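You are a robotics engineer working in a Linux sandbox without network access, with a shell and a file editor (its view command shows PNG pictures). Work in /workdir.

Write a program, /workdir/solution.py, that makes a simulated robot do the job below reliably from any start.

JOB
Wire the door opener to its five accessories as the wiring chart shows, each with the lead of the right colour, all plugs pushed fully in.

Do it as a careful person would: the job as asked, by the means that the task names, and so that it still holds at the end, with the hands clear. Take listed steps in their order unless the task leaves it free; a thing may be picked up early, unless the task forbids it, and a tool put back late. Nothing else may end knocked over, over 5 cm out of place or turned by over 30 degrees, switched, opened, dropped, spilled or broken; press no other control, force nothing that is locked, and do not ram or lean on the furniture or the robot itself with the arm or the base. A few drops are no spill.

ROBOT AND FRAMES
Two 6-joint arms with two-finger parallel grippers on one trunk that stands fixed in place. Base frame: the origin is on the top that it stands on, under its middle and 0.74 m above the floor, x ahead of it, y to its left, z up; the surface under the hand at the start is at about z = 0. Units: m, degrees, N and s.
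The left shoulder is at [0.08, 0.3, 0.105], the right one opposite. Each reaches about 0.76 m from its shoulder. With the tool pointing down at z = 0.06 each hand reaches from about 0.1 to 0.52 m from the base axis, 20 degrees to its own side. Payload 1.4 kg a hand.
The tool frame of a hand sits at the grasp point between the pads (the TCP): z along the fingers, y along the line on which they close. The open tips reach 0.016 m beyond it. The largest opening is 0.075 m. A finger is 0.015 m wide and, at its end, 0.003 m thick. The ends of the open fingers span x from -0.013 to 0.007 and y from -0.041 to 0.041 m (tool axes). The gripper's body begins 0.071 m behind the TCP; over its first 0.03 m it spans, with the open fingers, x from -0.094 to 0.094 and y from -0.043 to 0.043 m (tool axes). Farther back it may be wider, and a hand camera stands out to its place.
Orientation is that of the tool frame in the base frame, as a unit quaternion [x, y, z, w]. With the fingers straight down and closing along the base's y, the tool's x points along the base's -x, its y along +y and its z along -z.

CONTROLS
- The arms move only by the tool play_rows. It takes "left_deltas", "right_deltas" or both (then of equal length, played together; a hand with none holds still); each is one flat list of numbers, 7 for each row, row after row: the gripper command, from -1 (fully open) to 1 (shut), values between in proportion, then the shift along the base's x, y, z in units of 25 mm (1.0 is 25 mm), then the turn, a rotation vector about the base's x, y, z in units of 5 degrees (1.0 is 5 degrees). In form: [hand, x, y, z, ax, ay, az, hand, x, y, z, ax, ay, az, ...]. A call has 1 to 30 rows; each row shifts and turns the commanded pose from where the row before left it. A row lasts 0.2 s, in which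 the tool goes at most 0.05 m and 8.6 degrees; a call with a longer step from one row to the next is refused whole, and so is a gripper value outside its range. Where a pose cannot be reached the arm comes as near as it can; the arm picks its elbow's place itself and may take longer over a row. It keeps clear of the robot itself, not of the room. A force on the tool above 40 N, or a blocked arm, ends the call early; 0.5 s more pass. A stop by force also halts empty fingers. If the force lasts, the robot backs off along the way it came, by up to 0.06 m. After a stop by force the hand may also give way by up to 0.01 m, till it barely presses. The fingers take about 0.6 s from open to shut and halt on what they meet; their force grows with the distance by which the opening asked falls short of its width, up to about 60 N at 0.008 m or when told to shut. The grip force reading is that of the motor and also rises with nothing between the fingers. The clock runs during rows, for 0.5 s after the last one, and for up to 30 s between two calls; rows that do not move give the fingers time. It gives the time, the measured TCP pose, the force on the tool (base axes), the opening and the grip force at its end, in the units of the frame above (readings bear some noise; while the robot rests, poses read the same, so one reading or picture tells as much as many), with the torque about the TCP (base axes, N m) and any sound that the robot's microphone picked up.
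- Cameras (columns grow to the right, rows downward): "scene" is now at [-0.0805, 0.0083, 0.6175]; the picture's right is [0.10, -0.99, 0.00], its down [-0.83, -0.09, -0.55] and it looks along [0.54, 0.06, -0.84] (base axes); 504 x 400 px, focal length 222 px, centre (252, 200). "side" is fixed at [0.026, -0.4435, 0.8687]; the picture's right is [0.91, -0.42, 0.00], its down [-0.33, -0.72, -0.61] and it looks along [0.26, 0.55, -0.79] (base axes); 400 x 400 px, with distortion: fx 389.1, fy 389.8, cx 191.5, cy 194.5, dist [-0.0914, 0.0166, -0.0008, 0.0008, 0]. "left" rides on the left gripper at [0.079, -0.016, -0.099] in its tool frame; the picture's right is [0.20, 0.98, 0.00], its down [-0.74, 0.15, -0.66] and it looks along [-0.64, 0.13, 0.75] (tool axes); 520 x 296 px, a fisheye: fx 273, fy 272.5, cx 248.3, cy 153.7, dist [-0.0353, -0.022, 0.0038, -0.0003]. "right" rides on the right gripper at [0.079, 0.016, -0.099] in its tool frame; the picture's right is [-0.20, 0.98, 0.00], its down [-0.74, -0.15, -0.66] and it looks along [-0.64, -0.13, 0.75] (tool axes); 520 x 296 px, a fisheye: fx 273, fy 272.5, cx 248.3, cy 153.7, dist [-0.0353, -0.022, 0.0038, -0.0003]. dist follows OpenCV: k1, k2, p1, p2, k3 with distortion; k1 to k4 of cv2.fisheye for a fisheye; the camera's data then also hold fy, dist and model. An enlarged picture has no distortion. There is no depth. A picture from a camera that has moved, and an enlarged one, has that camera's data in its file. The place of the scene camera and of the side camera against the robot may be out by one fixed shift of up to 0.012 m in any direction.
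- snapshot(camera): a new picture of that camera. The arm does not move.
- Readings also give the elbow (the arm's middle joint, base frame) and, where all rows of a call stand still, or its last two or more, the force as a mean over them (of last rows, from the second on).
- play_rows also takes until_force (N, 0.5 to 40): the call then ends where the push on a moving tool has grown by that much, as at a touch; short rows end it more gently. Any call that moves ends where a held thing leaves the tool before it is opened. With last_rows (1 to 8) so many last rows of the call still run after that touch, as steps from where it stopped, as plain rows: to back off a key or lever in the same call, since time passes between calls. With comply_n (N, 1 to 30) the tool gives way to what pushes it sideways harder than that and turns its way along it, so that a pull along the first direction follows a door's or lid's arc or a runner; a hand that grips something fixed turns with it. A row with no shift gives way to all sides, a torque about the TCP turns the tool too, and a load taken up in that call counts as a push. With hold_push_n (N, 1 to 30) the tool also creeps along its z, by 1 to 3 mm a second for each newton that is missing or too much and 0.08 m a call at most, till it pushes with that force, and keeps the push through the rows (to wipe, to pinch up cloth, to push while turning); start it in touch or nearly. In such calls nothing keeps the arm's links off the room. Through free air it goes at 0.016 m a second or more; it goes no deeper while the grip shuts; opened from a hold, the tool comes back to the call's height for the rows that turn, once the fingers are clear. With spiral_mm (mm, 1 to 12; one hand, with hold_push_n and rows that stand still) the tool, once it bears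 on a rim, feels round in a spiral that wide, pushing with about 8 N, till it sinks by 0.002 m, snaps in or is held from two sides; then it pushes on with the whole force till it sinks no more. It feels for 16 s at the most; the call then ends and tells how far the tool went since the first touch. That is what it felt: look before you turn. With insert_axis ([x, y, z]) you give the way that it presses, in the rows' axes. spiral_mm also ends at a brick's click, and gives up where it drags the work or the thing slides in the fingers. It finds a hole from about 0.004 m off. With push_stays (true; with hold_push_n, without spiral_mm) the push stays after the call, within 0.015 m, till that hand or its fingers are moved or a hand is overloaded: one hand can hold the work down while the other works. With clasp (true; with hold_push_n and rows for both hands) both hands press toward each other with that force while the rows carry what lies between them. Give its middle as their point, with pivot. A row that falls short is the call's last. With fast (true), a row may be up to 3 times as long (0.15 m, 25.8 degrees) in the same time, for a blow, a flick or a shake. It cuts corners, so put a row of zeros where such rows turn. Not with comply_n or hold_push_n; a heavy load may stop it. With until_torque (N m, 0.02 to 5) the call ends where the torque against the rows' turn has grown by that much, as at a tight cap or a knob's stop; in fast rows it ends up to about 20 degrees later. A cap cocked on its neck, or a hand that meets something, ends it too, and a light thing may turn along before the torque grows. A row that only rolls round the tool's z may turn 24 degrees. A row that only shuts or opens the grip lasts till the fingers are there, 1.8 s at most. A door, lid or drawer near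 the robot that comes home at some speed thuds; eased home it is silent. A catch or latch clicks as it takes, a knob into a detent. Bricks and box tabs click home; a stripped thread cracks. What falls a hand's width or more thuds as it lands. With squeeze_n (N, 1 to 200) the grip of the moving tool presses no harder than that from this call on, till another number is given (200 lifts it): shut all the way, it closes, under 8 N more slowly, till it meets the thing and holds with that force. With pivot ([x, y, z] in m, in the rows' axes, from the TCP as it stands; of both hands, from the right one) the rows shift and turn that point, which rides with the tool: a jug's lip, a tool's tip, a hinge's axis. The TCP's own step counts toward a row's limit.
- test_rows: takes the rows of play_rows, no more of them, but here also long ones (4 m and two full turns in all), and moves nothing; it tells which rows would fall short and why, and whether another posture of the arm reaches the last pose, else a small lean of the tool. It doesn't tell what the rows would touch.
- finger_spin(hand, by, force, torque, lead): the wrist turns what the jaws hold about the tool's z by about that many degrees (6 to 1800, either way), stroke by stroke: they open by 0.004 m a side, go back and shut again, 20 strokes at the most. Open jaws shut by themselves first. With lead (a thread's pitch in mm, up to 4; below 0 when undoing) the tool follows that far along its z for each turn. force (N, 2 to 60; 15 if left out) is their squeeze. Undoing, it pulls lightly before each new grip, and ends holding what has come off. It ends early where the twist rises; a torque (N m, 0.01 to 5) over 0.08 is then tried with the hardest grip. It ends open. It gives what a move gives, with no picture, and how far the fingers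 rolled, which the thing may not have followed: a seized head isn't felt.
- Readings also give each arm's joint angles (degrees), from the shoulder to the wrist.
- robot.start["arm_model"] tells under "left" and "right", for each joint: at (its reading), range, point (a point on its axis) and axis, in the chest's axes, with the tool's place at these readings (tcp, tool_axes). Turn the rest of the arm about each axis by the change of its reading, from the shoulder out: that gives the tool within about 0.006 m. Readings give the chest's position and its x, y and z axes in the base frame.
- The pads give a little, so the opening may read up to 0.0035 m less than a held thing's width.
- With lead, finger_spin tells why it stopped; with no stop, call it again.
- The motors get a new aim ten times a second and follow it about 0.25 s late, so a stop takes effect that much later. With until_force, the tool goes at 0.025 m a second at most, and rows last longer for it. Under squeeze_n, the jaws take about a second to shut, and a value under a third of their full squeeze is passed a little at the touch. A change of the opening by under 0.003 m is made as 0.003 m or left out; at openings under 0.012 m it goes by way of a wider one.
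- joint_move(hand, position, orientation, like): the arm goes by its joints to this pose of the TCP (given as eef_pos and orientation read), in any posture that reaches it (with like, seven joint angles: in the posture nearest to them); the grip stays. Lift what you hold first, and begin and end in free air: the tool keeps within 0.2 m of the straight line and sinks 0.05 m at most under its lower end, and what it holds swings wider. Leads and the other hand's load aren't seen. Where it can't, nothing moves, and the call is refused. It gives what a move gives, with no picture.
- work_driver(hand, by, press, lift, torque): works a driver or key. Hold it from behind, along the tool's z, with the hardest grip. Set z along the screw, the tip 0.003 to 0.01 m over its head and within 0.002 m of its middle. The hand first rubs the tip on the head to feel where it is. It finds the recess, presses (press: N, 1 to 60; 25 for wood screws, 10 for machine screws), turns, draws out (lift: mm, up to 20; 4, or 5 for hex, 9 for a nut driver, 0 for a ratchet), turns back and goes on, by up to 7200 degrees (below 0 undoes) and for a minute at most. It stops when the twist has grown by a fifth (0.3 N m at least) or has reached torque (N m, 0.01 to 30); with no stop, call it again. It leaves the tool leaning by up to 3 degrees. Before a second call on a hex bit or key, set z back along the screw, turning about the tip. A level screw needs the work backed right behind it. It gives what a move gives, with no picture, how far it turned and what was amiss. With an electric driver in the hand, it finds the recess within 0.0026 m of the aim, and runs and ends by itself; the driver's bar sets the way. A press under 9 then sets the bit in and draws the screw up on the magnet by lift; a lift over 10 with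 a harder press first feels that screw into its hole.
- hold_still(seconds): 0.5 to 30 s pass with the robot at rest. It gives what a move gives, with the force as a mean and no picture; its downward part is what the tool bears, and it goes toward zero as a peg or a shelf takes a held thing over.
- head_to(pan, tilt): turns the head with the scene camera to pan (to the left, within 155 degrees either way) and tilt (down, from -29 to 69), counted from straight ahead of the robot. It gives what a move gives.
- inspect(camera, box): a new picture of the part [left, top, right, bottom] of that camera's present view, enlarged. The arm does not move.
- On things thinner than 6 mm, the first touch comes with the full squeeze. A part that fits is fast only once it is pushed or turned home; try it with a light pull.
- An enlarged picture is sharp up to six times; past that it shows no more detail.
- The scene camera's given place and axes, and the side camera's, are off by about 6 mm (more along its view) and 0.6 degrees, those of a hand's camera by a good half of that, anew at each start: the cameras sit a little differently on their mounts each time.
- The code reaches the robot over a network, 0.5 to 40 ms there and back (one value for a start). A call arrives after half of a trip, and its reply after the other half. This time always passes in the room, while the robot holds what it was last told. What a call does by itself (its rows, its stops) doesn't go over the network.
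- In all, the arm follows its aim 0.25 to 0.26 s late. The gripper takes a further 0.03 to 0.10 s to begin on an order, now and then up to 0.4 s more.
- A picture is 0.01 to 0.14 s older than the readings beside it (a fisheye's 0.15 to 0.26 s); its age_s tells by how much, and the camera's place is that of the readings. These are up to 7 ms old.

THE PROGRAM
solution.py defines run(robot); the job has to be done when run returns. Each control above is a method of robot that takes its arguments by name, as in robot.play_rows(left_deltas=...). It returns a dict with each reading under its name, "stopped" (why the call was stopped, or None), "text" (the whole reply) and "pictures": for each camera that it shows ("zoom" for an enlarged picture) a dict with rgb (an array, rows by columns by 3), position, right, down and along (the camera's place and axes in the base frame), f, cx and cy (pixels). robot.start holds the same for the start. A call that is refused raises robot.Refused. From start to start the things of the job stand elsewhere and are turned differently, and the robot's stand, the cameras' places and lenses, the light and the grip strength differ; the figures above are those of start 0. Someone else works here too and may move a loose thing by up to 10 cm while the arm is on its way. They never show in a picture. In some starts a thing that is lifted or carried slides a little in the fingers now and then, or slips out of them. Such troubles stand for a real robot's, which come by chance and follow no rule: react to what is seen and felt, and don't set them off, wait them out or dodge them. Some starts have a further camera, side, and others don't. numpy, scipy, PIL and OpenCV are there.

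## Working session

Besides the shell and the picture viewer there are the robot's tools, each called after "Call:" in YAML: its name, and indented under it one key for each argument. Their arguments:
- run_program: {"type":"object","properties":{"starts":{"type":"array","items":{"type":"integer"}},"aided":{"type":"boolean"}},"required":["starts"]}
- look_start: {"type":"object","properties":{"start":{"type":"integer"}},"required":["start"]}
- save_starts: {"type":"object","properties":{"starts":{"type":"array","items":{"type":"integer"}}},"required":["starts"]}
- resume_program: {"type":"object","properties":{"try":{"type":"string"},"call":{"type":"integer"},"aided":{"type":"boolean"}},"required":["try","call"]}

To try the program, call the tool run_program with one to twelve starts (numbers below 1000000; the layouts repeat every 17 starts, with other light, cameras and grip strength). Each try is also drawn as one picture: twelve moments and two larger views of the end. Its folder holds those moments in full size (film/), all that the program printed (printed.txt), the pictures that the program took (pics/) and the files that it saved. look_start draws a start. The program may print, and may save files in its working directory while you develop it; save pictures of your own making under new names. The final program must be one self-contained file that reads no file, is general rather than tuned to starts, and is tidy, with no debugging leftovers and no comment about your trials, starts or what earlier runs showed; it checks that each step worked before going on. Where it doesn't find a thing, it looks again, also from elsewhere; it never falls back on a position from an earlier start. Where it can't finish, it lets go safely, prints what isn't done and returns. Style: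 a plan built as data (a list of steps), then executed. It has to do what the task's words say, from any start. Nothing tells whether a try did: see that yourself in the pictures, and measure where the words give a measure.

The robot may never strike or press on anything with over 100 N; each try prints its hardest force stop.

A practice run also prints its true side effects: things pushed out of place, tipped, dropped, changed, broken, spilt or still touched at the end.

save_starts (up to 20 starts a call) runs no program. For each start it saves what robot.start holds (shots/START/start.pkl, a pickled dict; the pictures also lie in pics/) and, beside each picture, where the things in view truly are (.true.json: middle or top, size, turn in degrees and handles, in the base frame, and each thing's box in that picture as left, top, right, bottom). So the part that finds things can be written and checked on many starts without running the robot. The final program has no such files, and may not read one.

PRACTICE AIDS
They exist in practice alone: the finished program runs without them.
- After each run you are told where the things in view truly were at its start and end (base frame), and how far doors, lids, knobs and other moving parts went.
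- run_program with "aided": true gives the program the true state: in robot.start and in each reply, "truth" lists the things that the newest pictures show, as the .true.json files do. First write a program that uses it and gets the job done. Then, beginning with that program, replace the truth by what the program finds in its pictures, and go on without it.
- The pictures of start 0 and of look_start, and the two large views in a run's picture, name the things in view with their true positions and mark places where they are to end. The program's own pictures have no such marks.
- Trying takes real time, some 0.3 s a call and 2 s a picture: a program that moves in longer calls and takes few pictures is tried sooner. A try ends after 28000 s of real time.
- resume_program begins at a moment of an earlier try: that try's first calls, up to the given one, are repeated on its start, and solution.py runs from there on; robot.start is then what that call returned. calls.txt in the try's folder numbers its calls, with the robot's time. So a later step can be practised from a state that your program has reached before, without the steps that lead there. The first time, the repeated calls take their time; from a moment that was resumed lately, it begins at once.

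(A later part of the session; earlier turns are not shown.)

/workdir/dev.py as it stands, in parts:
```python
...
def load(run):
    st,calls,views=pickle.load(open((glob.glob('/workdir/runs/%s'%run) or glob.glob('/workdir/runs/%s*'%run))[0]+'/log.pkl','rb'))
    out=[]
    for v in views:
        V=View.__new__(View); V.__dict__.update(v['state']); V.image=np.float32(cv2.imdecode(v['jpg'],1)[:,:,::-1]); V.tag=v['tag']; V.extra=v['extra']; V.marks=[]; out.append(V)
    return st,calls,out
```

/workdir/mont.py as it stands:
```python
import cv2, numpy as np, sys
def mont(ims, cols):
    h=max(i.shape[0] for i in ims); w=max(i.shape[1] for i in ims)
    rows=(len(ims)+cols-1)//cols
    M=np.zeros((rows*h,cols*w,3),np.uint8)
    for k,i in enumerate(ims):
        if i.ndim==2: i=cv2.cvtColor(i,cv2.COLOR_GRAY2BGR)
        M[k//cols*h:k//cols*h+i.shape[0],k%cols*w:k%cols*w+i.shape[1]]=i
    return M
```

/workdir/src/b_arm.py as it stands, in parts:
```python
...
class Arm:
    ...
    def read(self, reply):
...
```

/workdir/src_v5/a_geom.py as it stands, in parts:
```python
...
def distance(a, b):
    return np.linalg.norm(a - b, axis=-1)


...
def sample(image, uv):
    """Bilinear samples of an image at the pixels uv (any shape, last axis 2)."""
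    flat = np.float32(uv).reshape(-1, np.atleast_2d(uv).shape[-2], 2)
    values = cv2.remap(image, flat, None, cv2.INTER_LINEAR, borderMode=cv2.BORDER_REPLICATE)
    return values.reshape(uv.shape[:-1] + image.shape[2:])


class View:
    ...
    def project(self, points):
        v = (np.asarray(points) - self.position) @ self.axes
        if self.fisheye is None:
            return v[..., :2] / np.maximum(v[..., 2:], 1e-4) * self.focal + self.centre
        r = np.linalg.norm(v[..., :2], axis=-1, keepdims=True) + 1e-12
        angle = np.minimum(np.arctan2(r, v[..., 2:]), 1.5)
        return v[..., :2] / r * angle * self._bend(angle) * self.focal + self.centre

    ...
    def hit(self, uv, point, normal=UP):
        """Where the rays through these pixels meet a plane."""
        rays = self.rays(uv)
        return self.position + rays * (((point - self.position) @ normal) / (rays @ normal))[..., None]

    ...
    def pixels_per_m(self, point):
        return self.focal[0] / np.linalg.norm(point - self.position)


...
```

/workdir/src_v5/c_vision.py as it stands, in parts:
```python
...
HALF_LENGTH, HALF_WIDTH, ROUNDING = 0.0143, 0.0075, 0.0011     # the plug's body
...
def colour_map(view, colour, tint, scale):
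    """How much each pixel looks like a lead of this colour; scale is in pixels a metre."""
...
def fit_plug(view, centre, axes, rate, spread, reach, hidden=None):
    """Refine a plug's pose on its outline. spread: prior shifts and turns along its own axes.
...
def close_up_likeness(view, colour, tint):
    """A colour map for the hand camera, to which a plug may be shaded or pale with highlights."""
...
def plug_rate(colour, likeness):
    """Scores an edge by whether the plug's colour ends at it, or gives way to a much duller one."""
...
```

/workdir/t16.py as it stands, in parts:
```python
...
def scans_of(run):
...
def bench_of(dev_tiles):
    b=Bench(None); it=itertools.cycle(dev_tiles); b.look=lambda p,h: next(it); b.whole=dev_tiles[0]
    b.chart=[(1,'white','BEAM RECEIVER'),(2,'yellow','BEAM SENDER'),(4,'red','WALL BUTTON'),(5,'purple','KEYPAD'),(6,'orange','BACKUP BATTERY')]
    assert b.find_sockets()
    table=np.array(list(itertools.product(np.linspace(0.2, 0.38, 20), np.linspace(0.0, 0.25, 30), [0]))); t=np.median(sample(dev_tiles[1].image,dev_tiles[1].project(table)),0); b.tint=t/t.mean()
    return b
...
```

View /workdir/v/a.png

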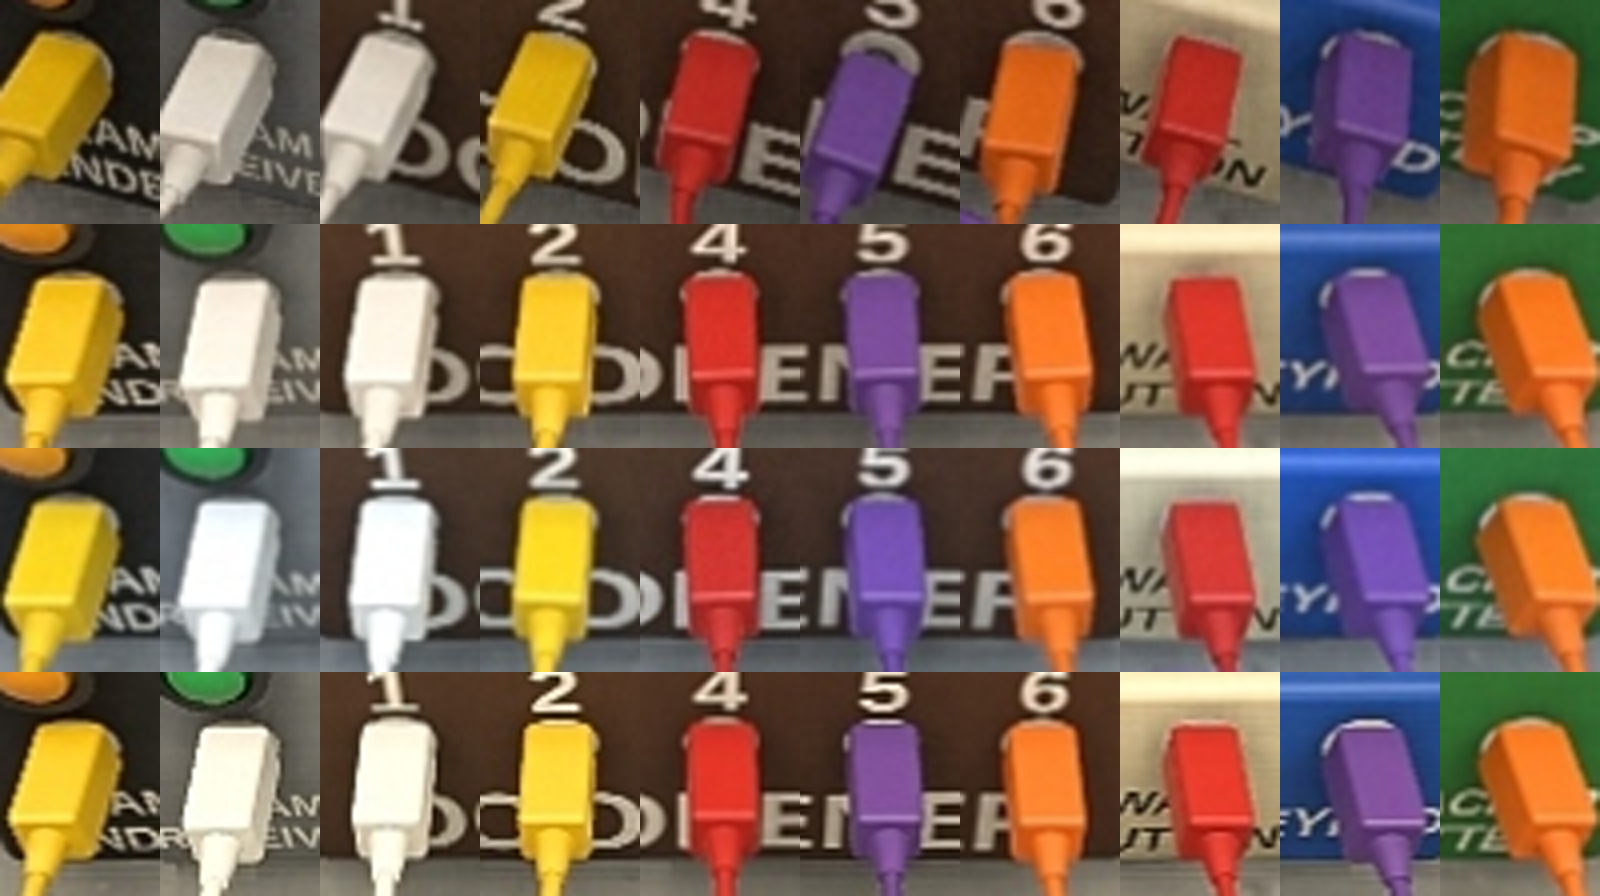

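```bash
cd /workdir && sed -n '/^def colour_map/,/^def robust_step/p;/^def fit_plug/,/^def plug_parts/p;/^def find_rings/,/^def fit_ring/p' src/c_vision.py; cat dev.py
```

```text
def colour_map(view, colour, tint, scale):
    """How much each pixel looks like a lead of this colour; scale is in pixels a metre."""
    planes = hsv(cv2.GaussianBlur(view.image, (0, 0), 0.7), tint)
    if colour != "white":
        return hue_likeness(planes, colour)
    _, saturation, value = planes
    shrink = max(1.0, scale / 400)
    small = cv2.resize(value, None, fx=1 / shrink, fy=1 / shrink, interpolation=cv2.INTER_AREA)
    width = int(0.035 * scale / shrink) | 1
    ground = cv2.medianBlur(np.uint8(np.clip(small, 0, 255)), 2 * width + 1)
    ground = cv2.resize(np.float32(ground), value.shape[::-1]) + 1
    return np.float32(ramp(value / ground, 1.06, 1.24) * ramp(saturation, 0.3, 0.2))


def plug_outline(view, centre, axes, count):
    """Points on the plug's outline as this camera sees it, in the plug's frame, with outward normals."""
    eye = axes.T @ (view.position - centre)
    hull = cv2.convexHull(np.float32(view.project(centre + CORNERS @ axes.T)), returnPoints=False).ravel()
    points, normals = [], []
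    for a, b in zip(CORNERS[hull], CORNERS[np.roll(hull, -1)]):
        normal = unit(np.cross(a - eye, b - eye))
        normal *= np.sign(normal @ a)
        steps = int(count * np.linalg.norm(b - a) / 0.012) + 1
        for t in (np.arange(steps) + 0.5) / steps:
            points.append(a + (b - a) * t + normal * (ROUNDING - SHEEN))
            normals.append(normal)
    return np.array(points), np.array(normals)


def edge_offsets(view, points, normals, reach, rate):
    """Search across a predicted edge. rate(inner, outer) scores the colours either side of a place.

    Gives the pixels, the image normals, the offsets along them and the edges' strengths."""
    uv = view.project(points)
    across = unit(view.project(points + normals * 1e-4) - uv)
    along = across[:, ::-1] * [1, -1]
    steps = np.arange(-reach - 4, reach + 4.1, 0.5)
    lines = uv[:, None] + across[:, None] * steps[:, None]
    profile = sum(sample(view.image, lines + along[:, None] * k) for k in (-1.5, 0, 1.5)) / 3
    slope = np.linalg.norm(profile[:, 11:-5] - profile[:, 5:-11], axis=-1)
    steps = steps[8:-8]
    score = slope * rate(profile[:, :-16], profile[:, 16:], lines[:, :-16], lines[:, 16:])
    best = np.argmax(score * np.exp(-0.5 * (steps / (reach + 1)) ** 2), axis=1)
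    rows = np.arange(len(uv))
    near = np.exp(-0.5 * ((steps - steps[best][:, None]) / 2.0) ** 2)
    weight = near * np.maximum(slope - 0.5 * slope[rows, best][:, None], 1e-6)
    offsets = (weight * steps).sum(1) / weight.sum(1)
    return uv, across, offsets, score[rows, best] * view.inside(uv, 4)


def robust_step(view, points, motions, across, offsets, weight, width, prior, drift):
def fit_plug(view, centre, axes, rate, spread, reach, hidden=None):
    """Refine a plug's pose on its outline. spread: prior shifts and turns along its own axes.

    Gives the centre, the axes and the share of the outline that was matched."""
    scale, prior, drift = view.pixels_per_m(centre), np.diag(np.array(spread) ** -2.0), np.zeros(6)
    for width in np.geomspace(max(reach * scale, 4), 4, 7):
        local, normals = plug_outline(view, centre, axes, 7)
        points = centre + local @ axes.T
        uv, across, offsets, strength = edge_offsets(view, points, normals @ axes.T, round(width), rate)
        seen = np.ones(len(uv), bool) if hidden is None else ~hidden(points)
        weight = ramp(strength, 4, 16) * seen
        motions = np.concatenate([np.broadcast_to(axes.T[:, None], (3,) + points.shape),
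                                  np.cross(axes.T[:, None], points - centre)])
        step, residual = robust_step(view, points, motions, across, offsets, weight, width, prior, drift)
        centre, axes, drift = centre + axes @ step[:3], axes @ rot(step[3:]), drift + step
    matched = (np.abs(residual) < max(1.5, 0.0003 * scale)) & (weight > 0.3)
    view.marks = getattr(view, "marks", []) + [(uv + across * offsets[:, None], matched, seen)]  #DBG
    return centre, axes, matched.sum() / max(seen.sum(), 1)


def close_up_likeness(view, colour, tint):
    """A colour map for the hand camera, to which a plug may be shaded or pale with highlights."""
    hue, saturation, value = hsv(cv2.GaussianBlur(view.image, (0, 0), 0.7), tint)
    if colour == "white":
        return np.float32(ramp(saturation, 0.45, 0.3) * ramp(value, 40, 60))
    widest = 28 if colour == "purple" else 12 + 14 * ramp(saturation, 0.6, 0.3)
    vivid = ramp(saturation - PALEST[colour], 0, 0.13)
    return np.float32(ramp(hue_distance(hue, colour), widest, 0.66 * widest) * vivid)


def plug_rate(colour, likeness):
    """Scores an edge by whether the plug's colour ends at it, or gives way to a much duller one."""
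    def rate(inner, outer, inner_at, outer_at):
        duller = ramp(np.ptp(inner, axis=-1) / (np.ptp(outer, axis=-1) + 1), 1.8, 2.6)
        ends = 1.0 if colour == "white" else np.maximum(1.02 - sample(likeness, outer_at), duller)
        return sample(likeness, inner_at) * ends
    return rate


def plug_parts(centre, axes):
def find_rings(view, origin, axes, across, up, hidden=None, pixel=0.0007):
    """Socket rings on the plane through origin (axes: into it, leftward, up): (score, point), best first."""
    flat, points = flatten(view, origin, axes, across, up, pixel)
    flat, uv = flat.mean(2), view.project(points)
    shown = np.float32(view.inside(uv) if hidden is None else view.inside(uv) & ~hidden(points))
    best = np.zeros_like(flat)
    for scale in (0.86, 1.0, 1.16):
        half = int(RING_RADIUS * scale / pixel)
        radius = np.hypot(*np.mgrid[-half:half + 1, -half:half + 1]) * pixel / scale
        disc = np.float32(radius < 0.007) / (radius < 0.007).sum()
        pattern = np.float32(ramp(radius, 0.0028, 0.0044))
        share = cv2.filter2D(shown, -1, disc)
        f, ff, p, pp, fp = (cv2.filter2D(shown * image, -1, disc * kernel) / (share + 1e-6) for image, kernel in
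                            ((flat, 1), (flat ** 2, 1), (1, pattern), (1, pattern ** 2), (flat, pattern)))
        match = (fp - f * p) / ((np.sqrt(np.abs(ff - f * f)) + 2) * (np.sqrt(np.abs(pp - p * p)) + 0.002))
        best = np.maximum(best, match * (share > 0.45))
    peaks = (best > 0.78) & (best == cv2.dilate(best, np.ones((15, 15))))
    return sorted(zip(best[peaks], points[peaks]), key=lambda f: -f[0])


def fit_ring(view, centre, axes, spread, reach, hidden=None):
import pickle, numpy as np, cv2, glob, sys
for f in sorted(glob.glob('/workdir/src/[a-w]_*.py')): exec(compile(open(f).read(),f,'exec'))
np.set_printoptions(precision=2,suppress=True,linewidth=200)
def note(*a): pass
def keep(*a,**k): pass
def load(run):
    st,calls,views=pickle.load(open((glob.glob('/workdir/runs/%s'%run) or glob.glob('/workdir/runs/%s*'%run))[0]+'/log.pkl','rb'))
    out=[]
    for v in views:
        V=View.__new__(View); V.__dict__.update(v['state']); V.image=np.float32(cv2.imdecode(v['jpg'],1)[:,:,::-1]); V.tag=v['tag']; V.extra=v['extra']; V.marks=[]; out.append(V)
    return st,calls,out
```

```bash
cd /workdir && cat > e18.py <<'EOF'
from t16 import *
def stand_out(b,view,name,colour):
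    seat=b.seat(name)
    likeness=close_up_likeness(view,colour,b.tint) if colour=='white' else colour_map(view,colour,b.tint,view.pixels_per_m(seat))
    rate=plug_rate(colour,likeness)
    fits=[fit_plug(view,seat-b.axes[:,0]*out,b.axes,rate,[0.004,0.002,0.0004,0.08,0.02,0.04],0.002) for out in (0,0.003,0.006)]
    centre,axes,match=max(fits,key=lambda f:f[2])
    front=view.hit(view.project(centre+axes[:,0]*HALF_LENGTH),b.sockets[name])
    return (b.sockets[name]-front)@b.axes[:,0],match
for run in sorted(sum([glob.glob('runs/'+p+'*') for p in sys.argv[1:]],[])):
    run=run[5:]
    st,calls,V=load(run); d,scans=scans_of(run); b=bench_of(d); tiles=[v for v in V if v.tag=='scene'][-6:]
    if distance(tiles[0].position,d[0].position)>0.003: print(run,'head moved',end=' ')
    col={n:l.colour for l in b.leads for n in l.sockets}; R=[]
    for name in sorted(col,key=lambda n:-b.sockets[n][1]):
        p=b.sockets[name]; v=min(tiles,key=lambda v:np.abs(v.project(p)/v.size-0.5).max())
        R.append(stand_out(b,v,name,col[name]))
    R=np.array(R); m=np.median(R[:,0]); print(run,'%.1f'%(m*1000),' '.join('%4.1f'%x for x in (R[:,0]-m)*1000),'|',' '.join('%d'%(x*100) for x in R[:,1]))
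EOF
python3 e18.py 025 026 027
```

```text
025_start0 -0.7  0.3  1.1  0.1 -0.1  0.4 -0.2 -0.9  1.2 -1.3 -0.1 | 95 93 89 93 76 65 90 89 81 95
025_start11 -0.8  0.4  0.8  0.1  0.1 -0.1 -0.3 -1.0  1.2 -1.0 -0.2 | 93 87 95 93 73 71 92 85 71 93
025_start13 -0.7  0.7  1.2  0.8  0.3 -0.3 -1.2 -0.3  1.3 -0.9 -0.4 | 95 93 93 92 76 65 81 92 76 93
025_start8 -0.5 -0.1  1.0 -0.2  0.1  0.1 -1.5 -1.0  1.3 -0.6  0.4 | 87 93 95 89 79 68 81 85 85 92
026_start18 -0.9  0.3  1.0  0.1 -0.1  0.3 -0.7 -0.2  1.4 -1.0 -0.4 | 93 93 95 92 73 65 93 87 75 93
026_start19 head moved 026_start19 1.9 -0.2 -0.2  0.2 -0.6  0.3 -1.2 -0.8  2.8  0.2  0.6 | 92 95 95 95 89 65 85 90 82 93
026_start22 -0.7  0.3  0.9  0.1 -0.4  0.6 -1.6 -0.1  1.3 -1.5 -0.3 | 89 93 89 93 85 70 93 93 73 95
026_start24 -1.1  0.8  1.1  0.8  0.3 -0.8 -0.6 -0.6  1.8 -1.3 -0.3 | 93 92 95 93 76 67 93 90 70 93
027_start26 -1.0  0.5  1.3  0.7  0.2 -0.5 -1.5 -0.2  2.1 -0.7 -0.4 | 95 95 95 95 75 59 81 89 75 95
027_start27 -0.4  0.4  0.6  0.2 -0.3  0.2 -1.4 -0.2  1.0 -2.1 -0.4 | 87 93 95 93 71 60 87 95 68 95
027_start29 -0.5  0.6  0.7 -0.0  0.3  0.0 -0.4 -0.3  0.9 -1.3 -0.0 | 92 93 95 93 57 59 85 87 75 92
027_start31 -0.6  0.4  1.8  0.7  0.2 -0.2 -1.4 -0.8  1.0 -1.5 -0.2 | 89 95 93 92 75 75 87 92 70 95
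027_start32 head moved 027_start32 -3.5 -0.1  1.1  0.1 -0.9 -0.8  5.0  0.6  0.9 -2.6 -1.2 | 95 93 95 90 79 54 85 81 79 87
027_start33 -1.2  0.5  1.4  0.2 -0.2  0.0 -1.0 -0.3  1.8 -0.3 -0.0 | 95 95 95 93 70 60 89 90 79 93
```

```bash
cd /workdir && cat > e19.py <<'EOF'
from t16 import *
def stand_out(b,view,name,colour):
    depths=np.arange(-0.016,0.004,0.0002)
    top=np.array([[[x,y,HALF_WIDTH] for x in depths] for y in (-0.003,-0.0015,0,0.0015,0.003)])
    profile=(sample(view.image,view.project(b.sockets[name]+top@b.axes.T)).mean(0)/b.tint)
    own=profile[:20].mean(0)
    if colour=='white': share=1-distance(profile,own)/(0.3*np.linalg.norm(own))
    else:
        chroma=own-own.mean(); share=profile@chroma/(own@chroma)
    return -depths[np.argmax(share<0.5)],0
for run in sorted(sum([glob.glob('runs/'+p+'*') for p in sys.argv[1:]],[])):
    run=run[5:]
    st,calls,V=load(run); d,scans=scans_of(run); b=bench_of(d); tiles=[v for v in V if v.tag=='scene'][-6:]
    if distance(tiles[0].position,d[0].position)>0.003: print('head moved',end=' ')
    col={n:l.colour for l in b.leads for n in l.sockets}; R=[]
    for name in sorted(col,key=lambda n:-b.sockets[n][1]):
        p=b.sockets[name]; v=min(tiles,key=lambda v:np.abs(v.project(p)/v.size-0.5).max())
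        R.append(stand_out(b,v,name,col[name]))
    R=np.array(R); m=np.median(R[:,0]); print(run,'%.1f'%(m*1000),' '.join('%4.1f'%x for x in (R[:,0]-m)*1000))
EOF
python3 e19.py 025 026 027
```

```text
025_start0 1.2  0.2  1.0  0.0 -0.2  0.4  0.0 -0.4  0.0 14.8  0.0
025_start11 1.2  0.0  1.0  0.0  0.2  0.0  0.8 -0.6 -0.4 14.8  0.0
025_start13 1.6  0.0  0.8  0.6  0.0 -0.2  0.4 -0.4 -0.4  0.2 -0.4
025_start8 1.2  0.0  1.0  0.0  0.6  0.0  0.2 -0.6  0.0 -0.2  0.8
026_start18 1.0  0.2  0.8  0.2  0.0  0.0  0.6  0.0  0.0 -2.8  0.0
head moved 026_start19 3.9 -0.5 -0.5 -0.1 -0.3  0.1  0.1 -0.5  1.3 12.1  0.7
026_start22 1.4  0.0  1.0 -0.4 -0.2  0.4  0.0  0.4 -0.2 14.6 -0.2
026_start24 1.2  0.2  0.8  0.4  0.0 -0.2  0.0 -0.6  0.0 -1.2 -0.2
027_start26 1.4  0.0  2.4  0.2  0.0  0.0  0.4 -0.4  0.0  0.2 -0.2
027_start27 1.0  0.4  0.6  0.2  0.0 -0.2  0.0 -0.2  0.0 -0.4 -0.2
027_start29 1.1  0.3  0.5 -0.1  0.1 -0.1  0.1 -0.3 -0.3 14.9 -0.1
027_start31 1.0  0.0  1.4  1.0  0.0  0.0 -0.2 -0.6 -0.2 15.0 -0.4
head moved 027_start32 -1.1 -0.1  0.3  0.1 -0.9 -1.1  4.5  0.5 -1.1 17.1 -1.7
027_start33 0.8 -0.4  1.0 -0.2 -0.4 -0.4  0.2  0.0  0.2  0.4  0.0
```

```bash
cd /workdir && python3 - <<'EOF'
s=open('e19.py').read()
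i=s.index("    if colour=='white'"); j=s.index("for run in")
s=s[:i]+'''    if MODE=='a':
        d=distance(profile,own); return -depths[np.argmax(d>0.5*d.max())],0
    if colour!='white': profile=profile-profile.mean(1,keepdims=True)
    own=profile[:20].mean(0)
    d=distance(profile,own); return -depths[np.argmax(d>0.45*np.linalg.norm(own)*(0.5 if colour=='white' else 1))],0
MODE=sys.argv.pop(1)
'''+s[j:]
open('e19.py','w').write(s)
EOF
python3 e19.py a 025 026 027; python3 e19.py b 025 026 027
```

```text
025_start0 0.5  0.1  0.7 -1.1 -1.1  0.9 -0.1 -0.9  0.5 -0.1  0.3
025_start11 0.6  0.0  0.2 -1.2 -0.6  0.4  0.2 -1.0  0.4 -0.2  0.0
025_start13 1.0 -0.4  0.4 -1.2 -0.6  0.4  0.2 -0.2  0.2  0.4 -0.2
025_start8 0.7 -0.3  0.7 -0.9  0.1  0.3 -1.7 -0.5  0.7 -0.1  0.5
026_start18 0.6 -0.2  0.6 -1.6 -1.4  0.4  0.2 -1.0  0.6  0.0  0.0
head moved 026_start19 3.1 -0.3 -0.5 -0.5 -0.7  0.3  0.1 -0.1  1.7  0.9  1.1
026_start22 0.6  0.0  0.6 -0.8  0.0  1.2  0.0  0.8  0.8  0.0  0.0
026_start24 0.4  0.4  0.4 -0.4  0.0  0.6 -1.0  0.0  1.0  0.0 -0.2
027_start26 0.6  0.0  0.8 -0.6  0.0  0.8  0.0  0.0  1.2  0.6  0.0
027_start27 0.1  0.5  0.9 -0.3 -0.1  0.7 -1.3 -0.1  1.1  0.1 -0.1
027_start29 0.6  0.2  0.4 -0.8 -0.8  0.2  0.0 -0.8  0.2  0.0  0.0
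027_start31 0.1  0.1  1.7  0.1 -0.3  0.9 -1.5 -0.9  0.9 -0.1 -0.3
head moved 027_start32 -1.6 -0.2  0.2  0.2 -0.2 -0.6  5.0  1.4 -0.4  0.2 -0.6
027_start33 0.1 -0.1  1.1 -1.1 -0.9  0.1  0.1 -0.7  0.9  1.3 -0.3
025_start0 1.4  0.4  0.4 -0.6  0.0  0.4  0.0 -0.4  0.0 -0.4  0.0
025_start11 1.4  0.2  0.4 -1.6  0.2  0.0  0.8 -0.6 -0.2 -0.8  0.0
025_start13 1.7  0.3  0.3 -0.3  0.1 -0.1  0.7 -0.3 -0.3  0.5 -0.3
025_start8 1.4  0.0  0.6 -0.6  0.6  0.0  0.2 -0.6  0.0 -0.2  0.8
026_start18 1.3  0.3  0.3 -0.5 -0.1 -0.1  0.7 -0.1  0.1 -0.7  0.1
head moved 026_start19 3.8 -0.2 -0.6 -0.2  0.0  0.4  0.4  0.0  1.6  0.0  1.0
026_start22 1.5  0.3  0.5 -1.1 -0.1  0.5  0.1  0.5 -0.1 -0.3 -0.1
026_start24 1.3  0.3  0.3 -0.3  0.1 -0.1  0.1 -0.3  0.1 -0.7 -0.1
027_start26 1.7  0.1  0.9 -0.5 -0.1 -0.1  0.3 -0.3  0.1  0.3 -0.3
027_start27 1.2  0.4  0.2 -1.0  0.2 -0.2  0.0  0.0  0.2 -0.2 -0.2
027_start29 1.2  0.4  0.2 -0.4  0.2 -0.2  0.2 -0.2 -0.2 -0.8  0.2
027_start31 1.1  0.1  1.3  0.5  0.1  0.1 -0.1 -0.5 -0.1 -1.1 -0.3
head moved 027_start32 -1.6  0.6  0.6  0.2 -0.2 -0.2  5.2  1.4 -0.4 -1.8 -0.8
027_start33 1.0 -0.4  0.6 -1.2 -0.6 -0.4  0.2  0.0  0.2  0.8  0.0
```

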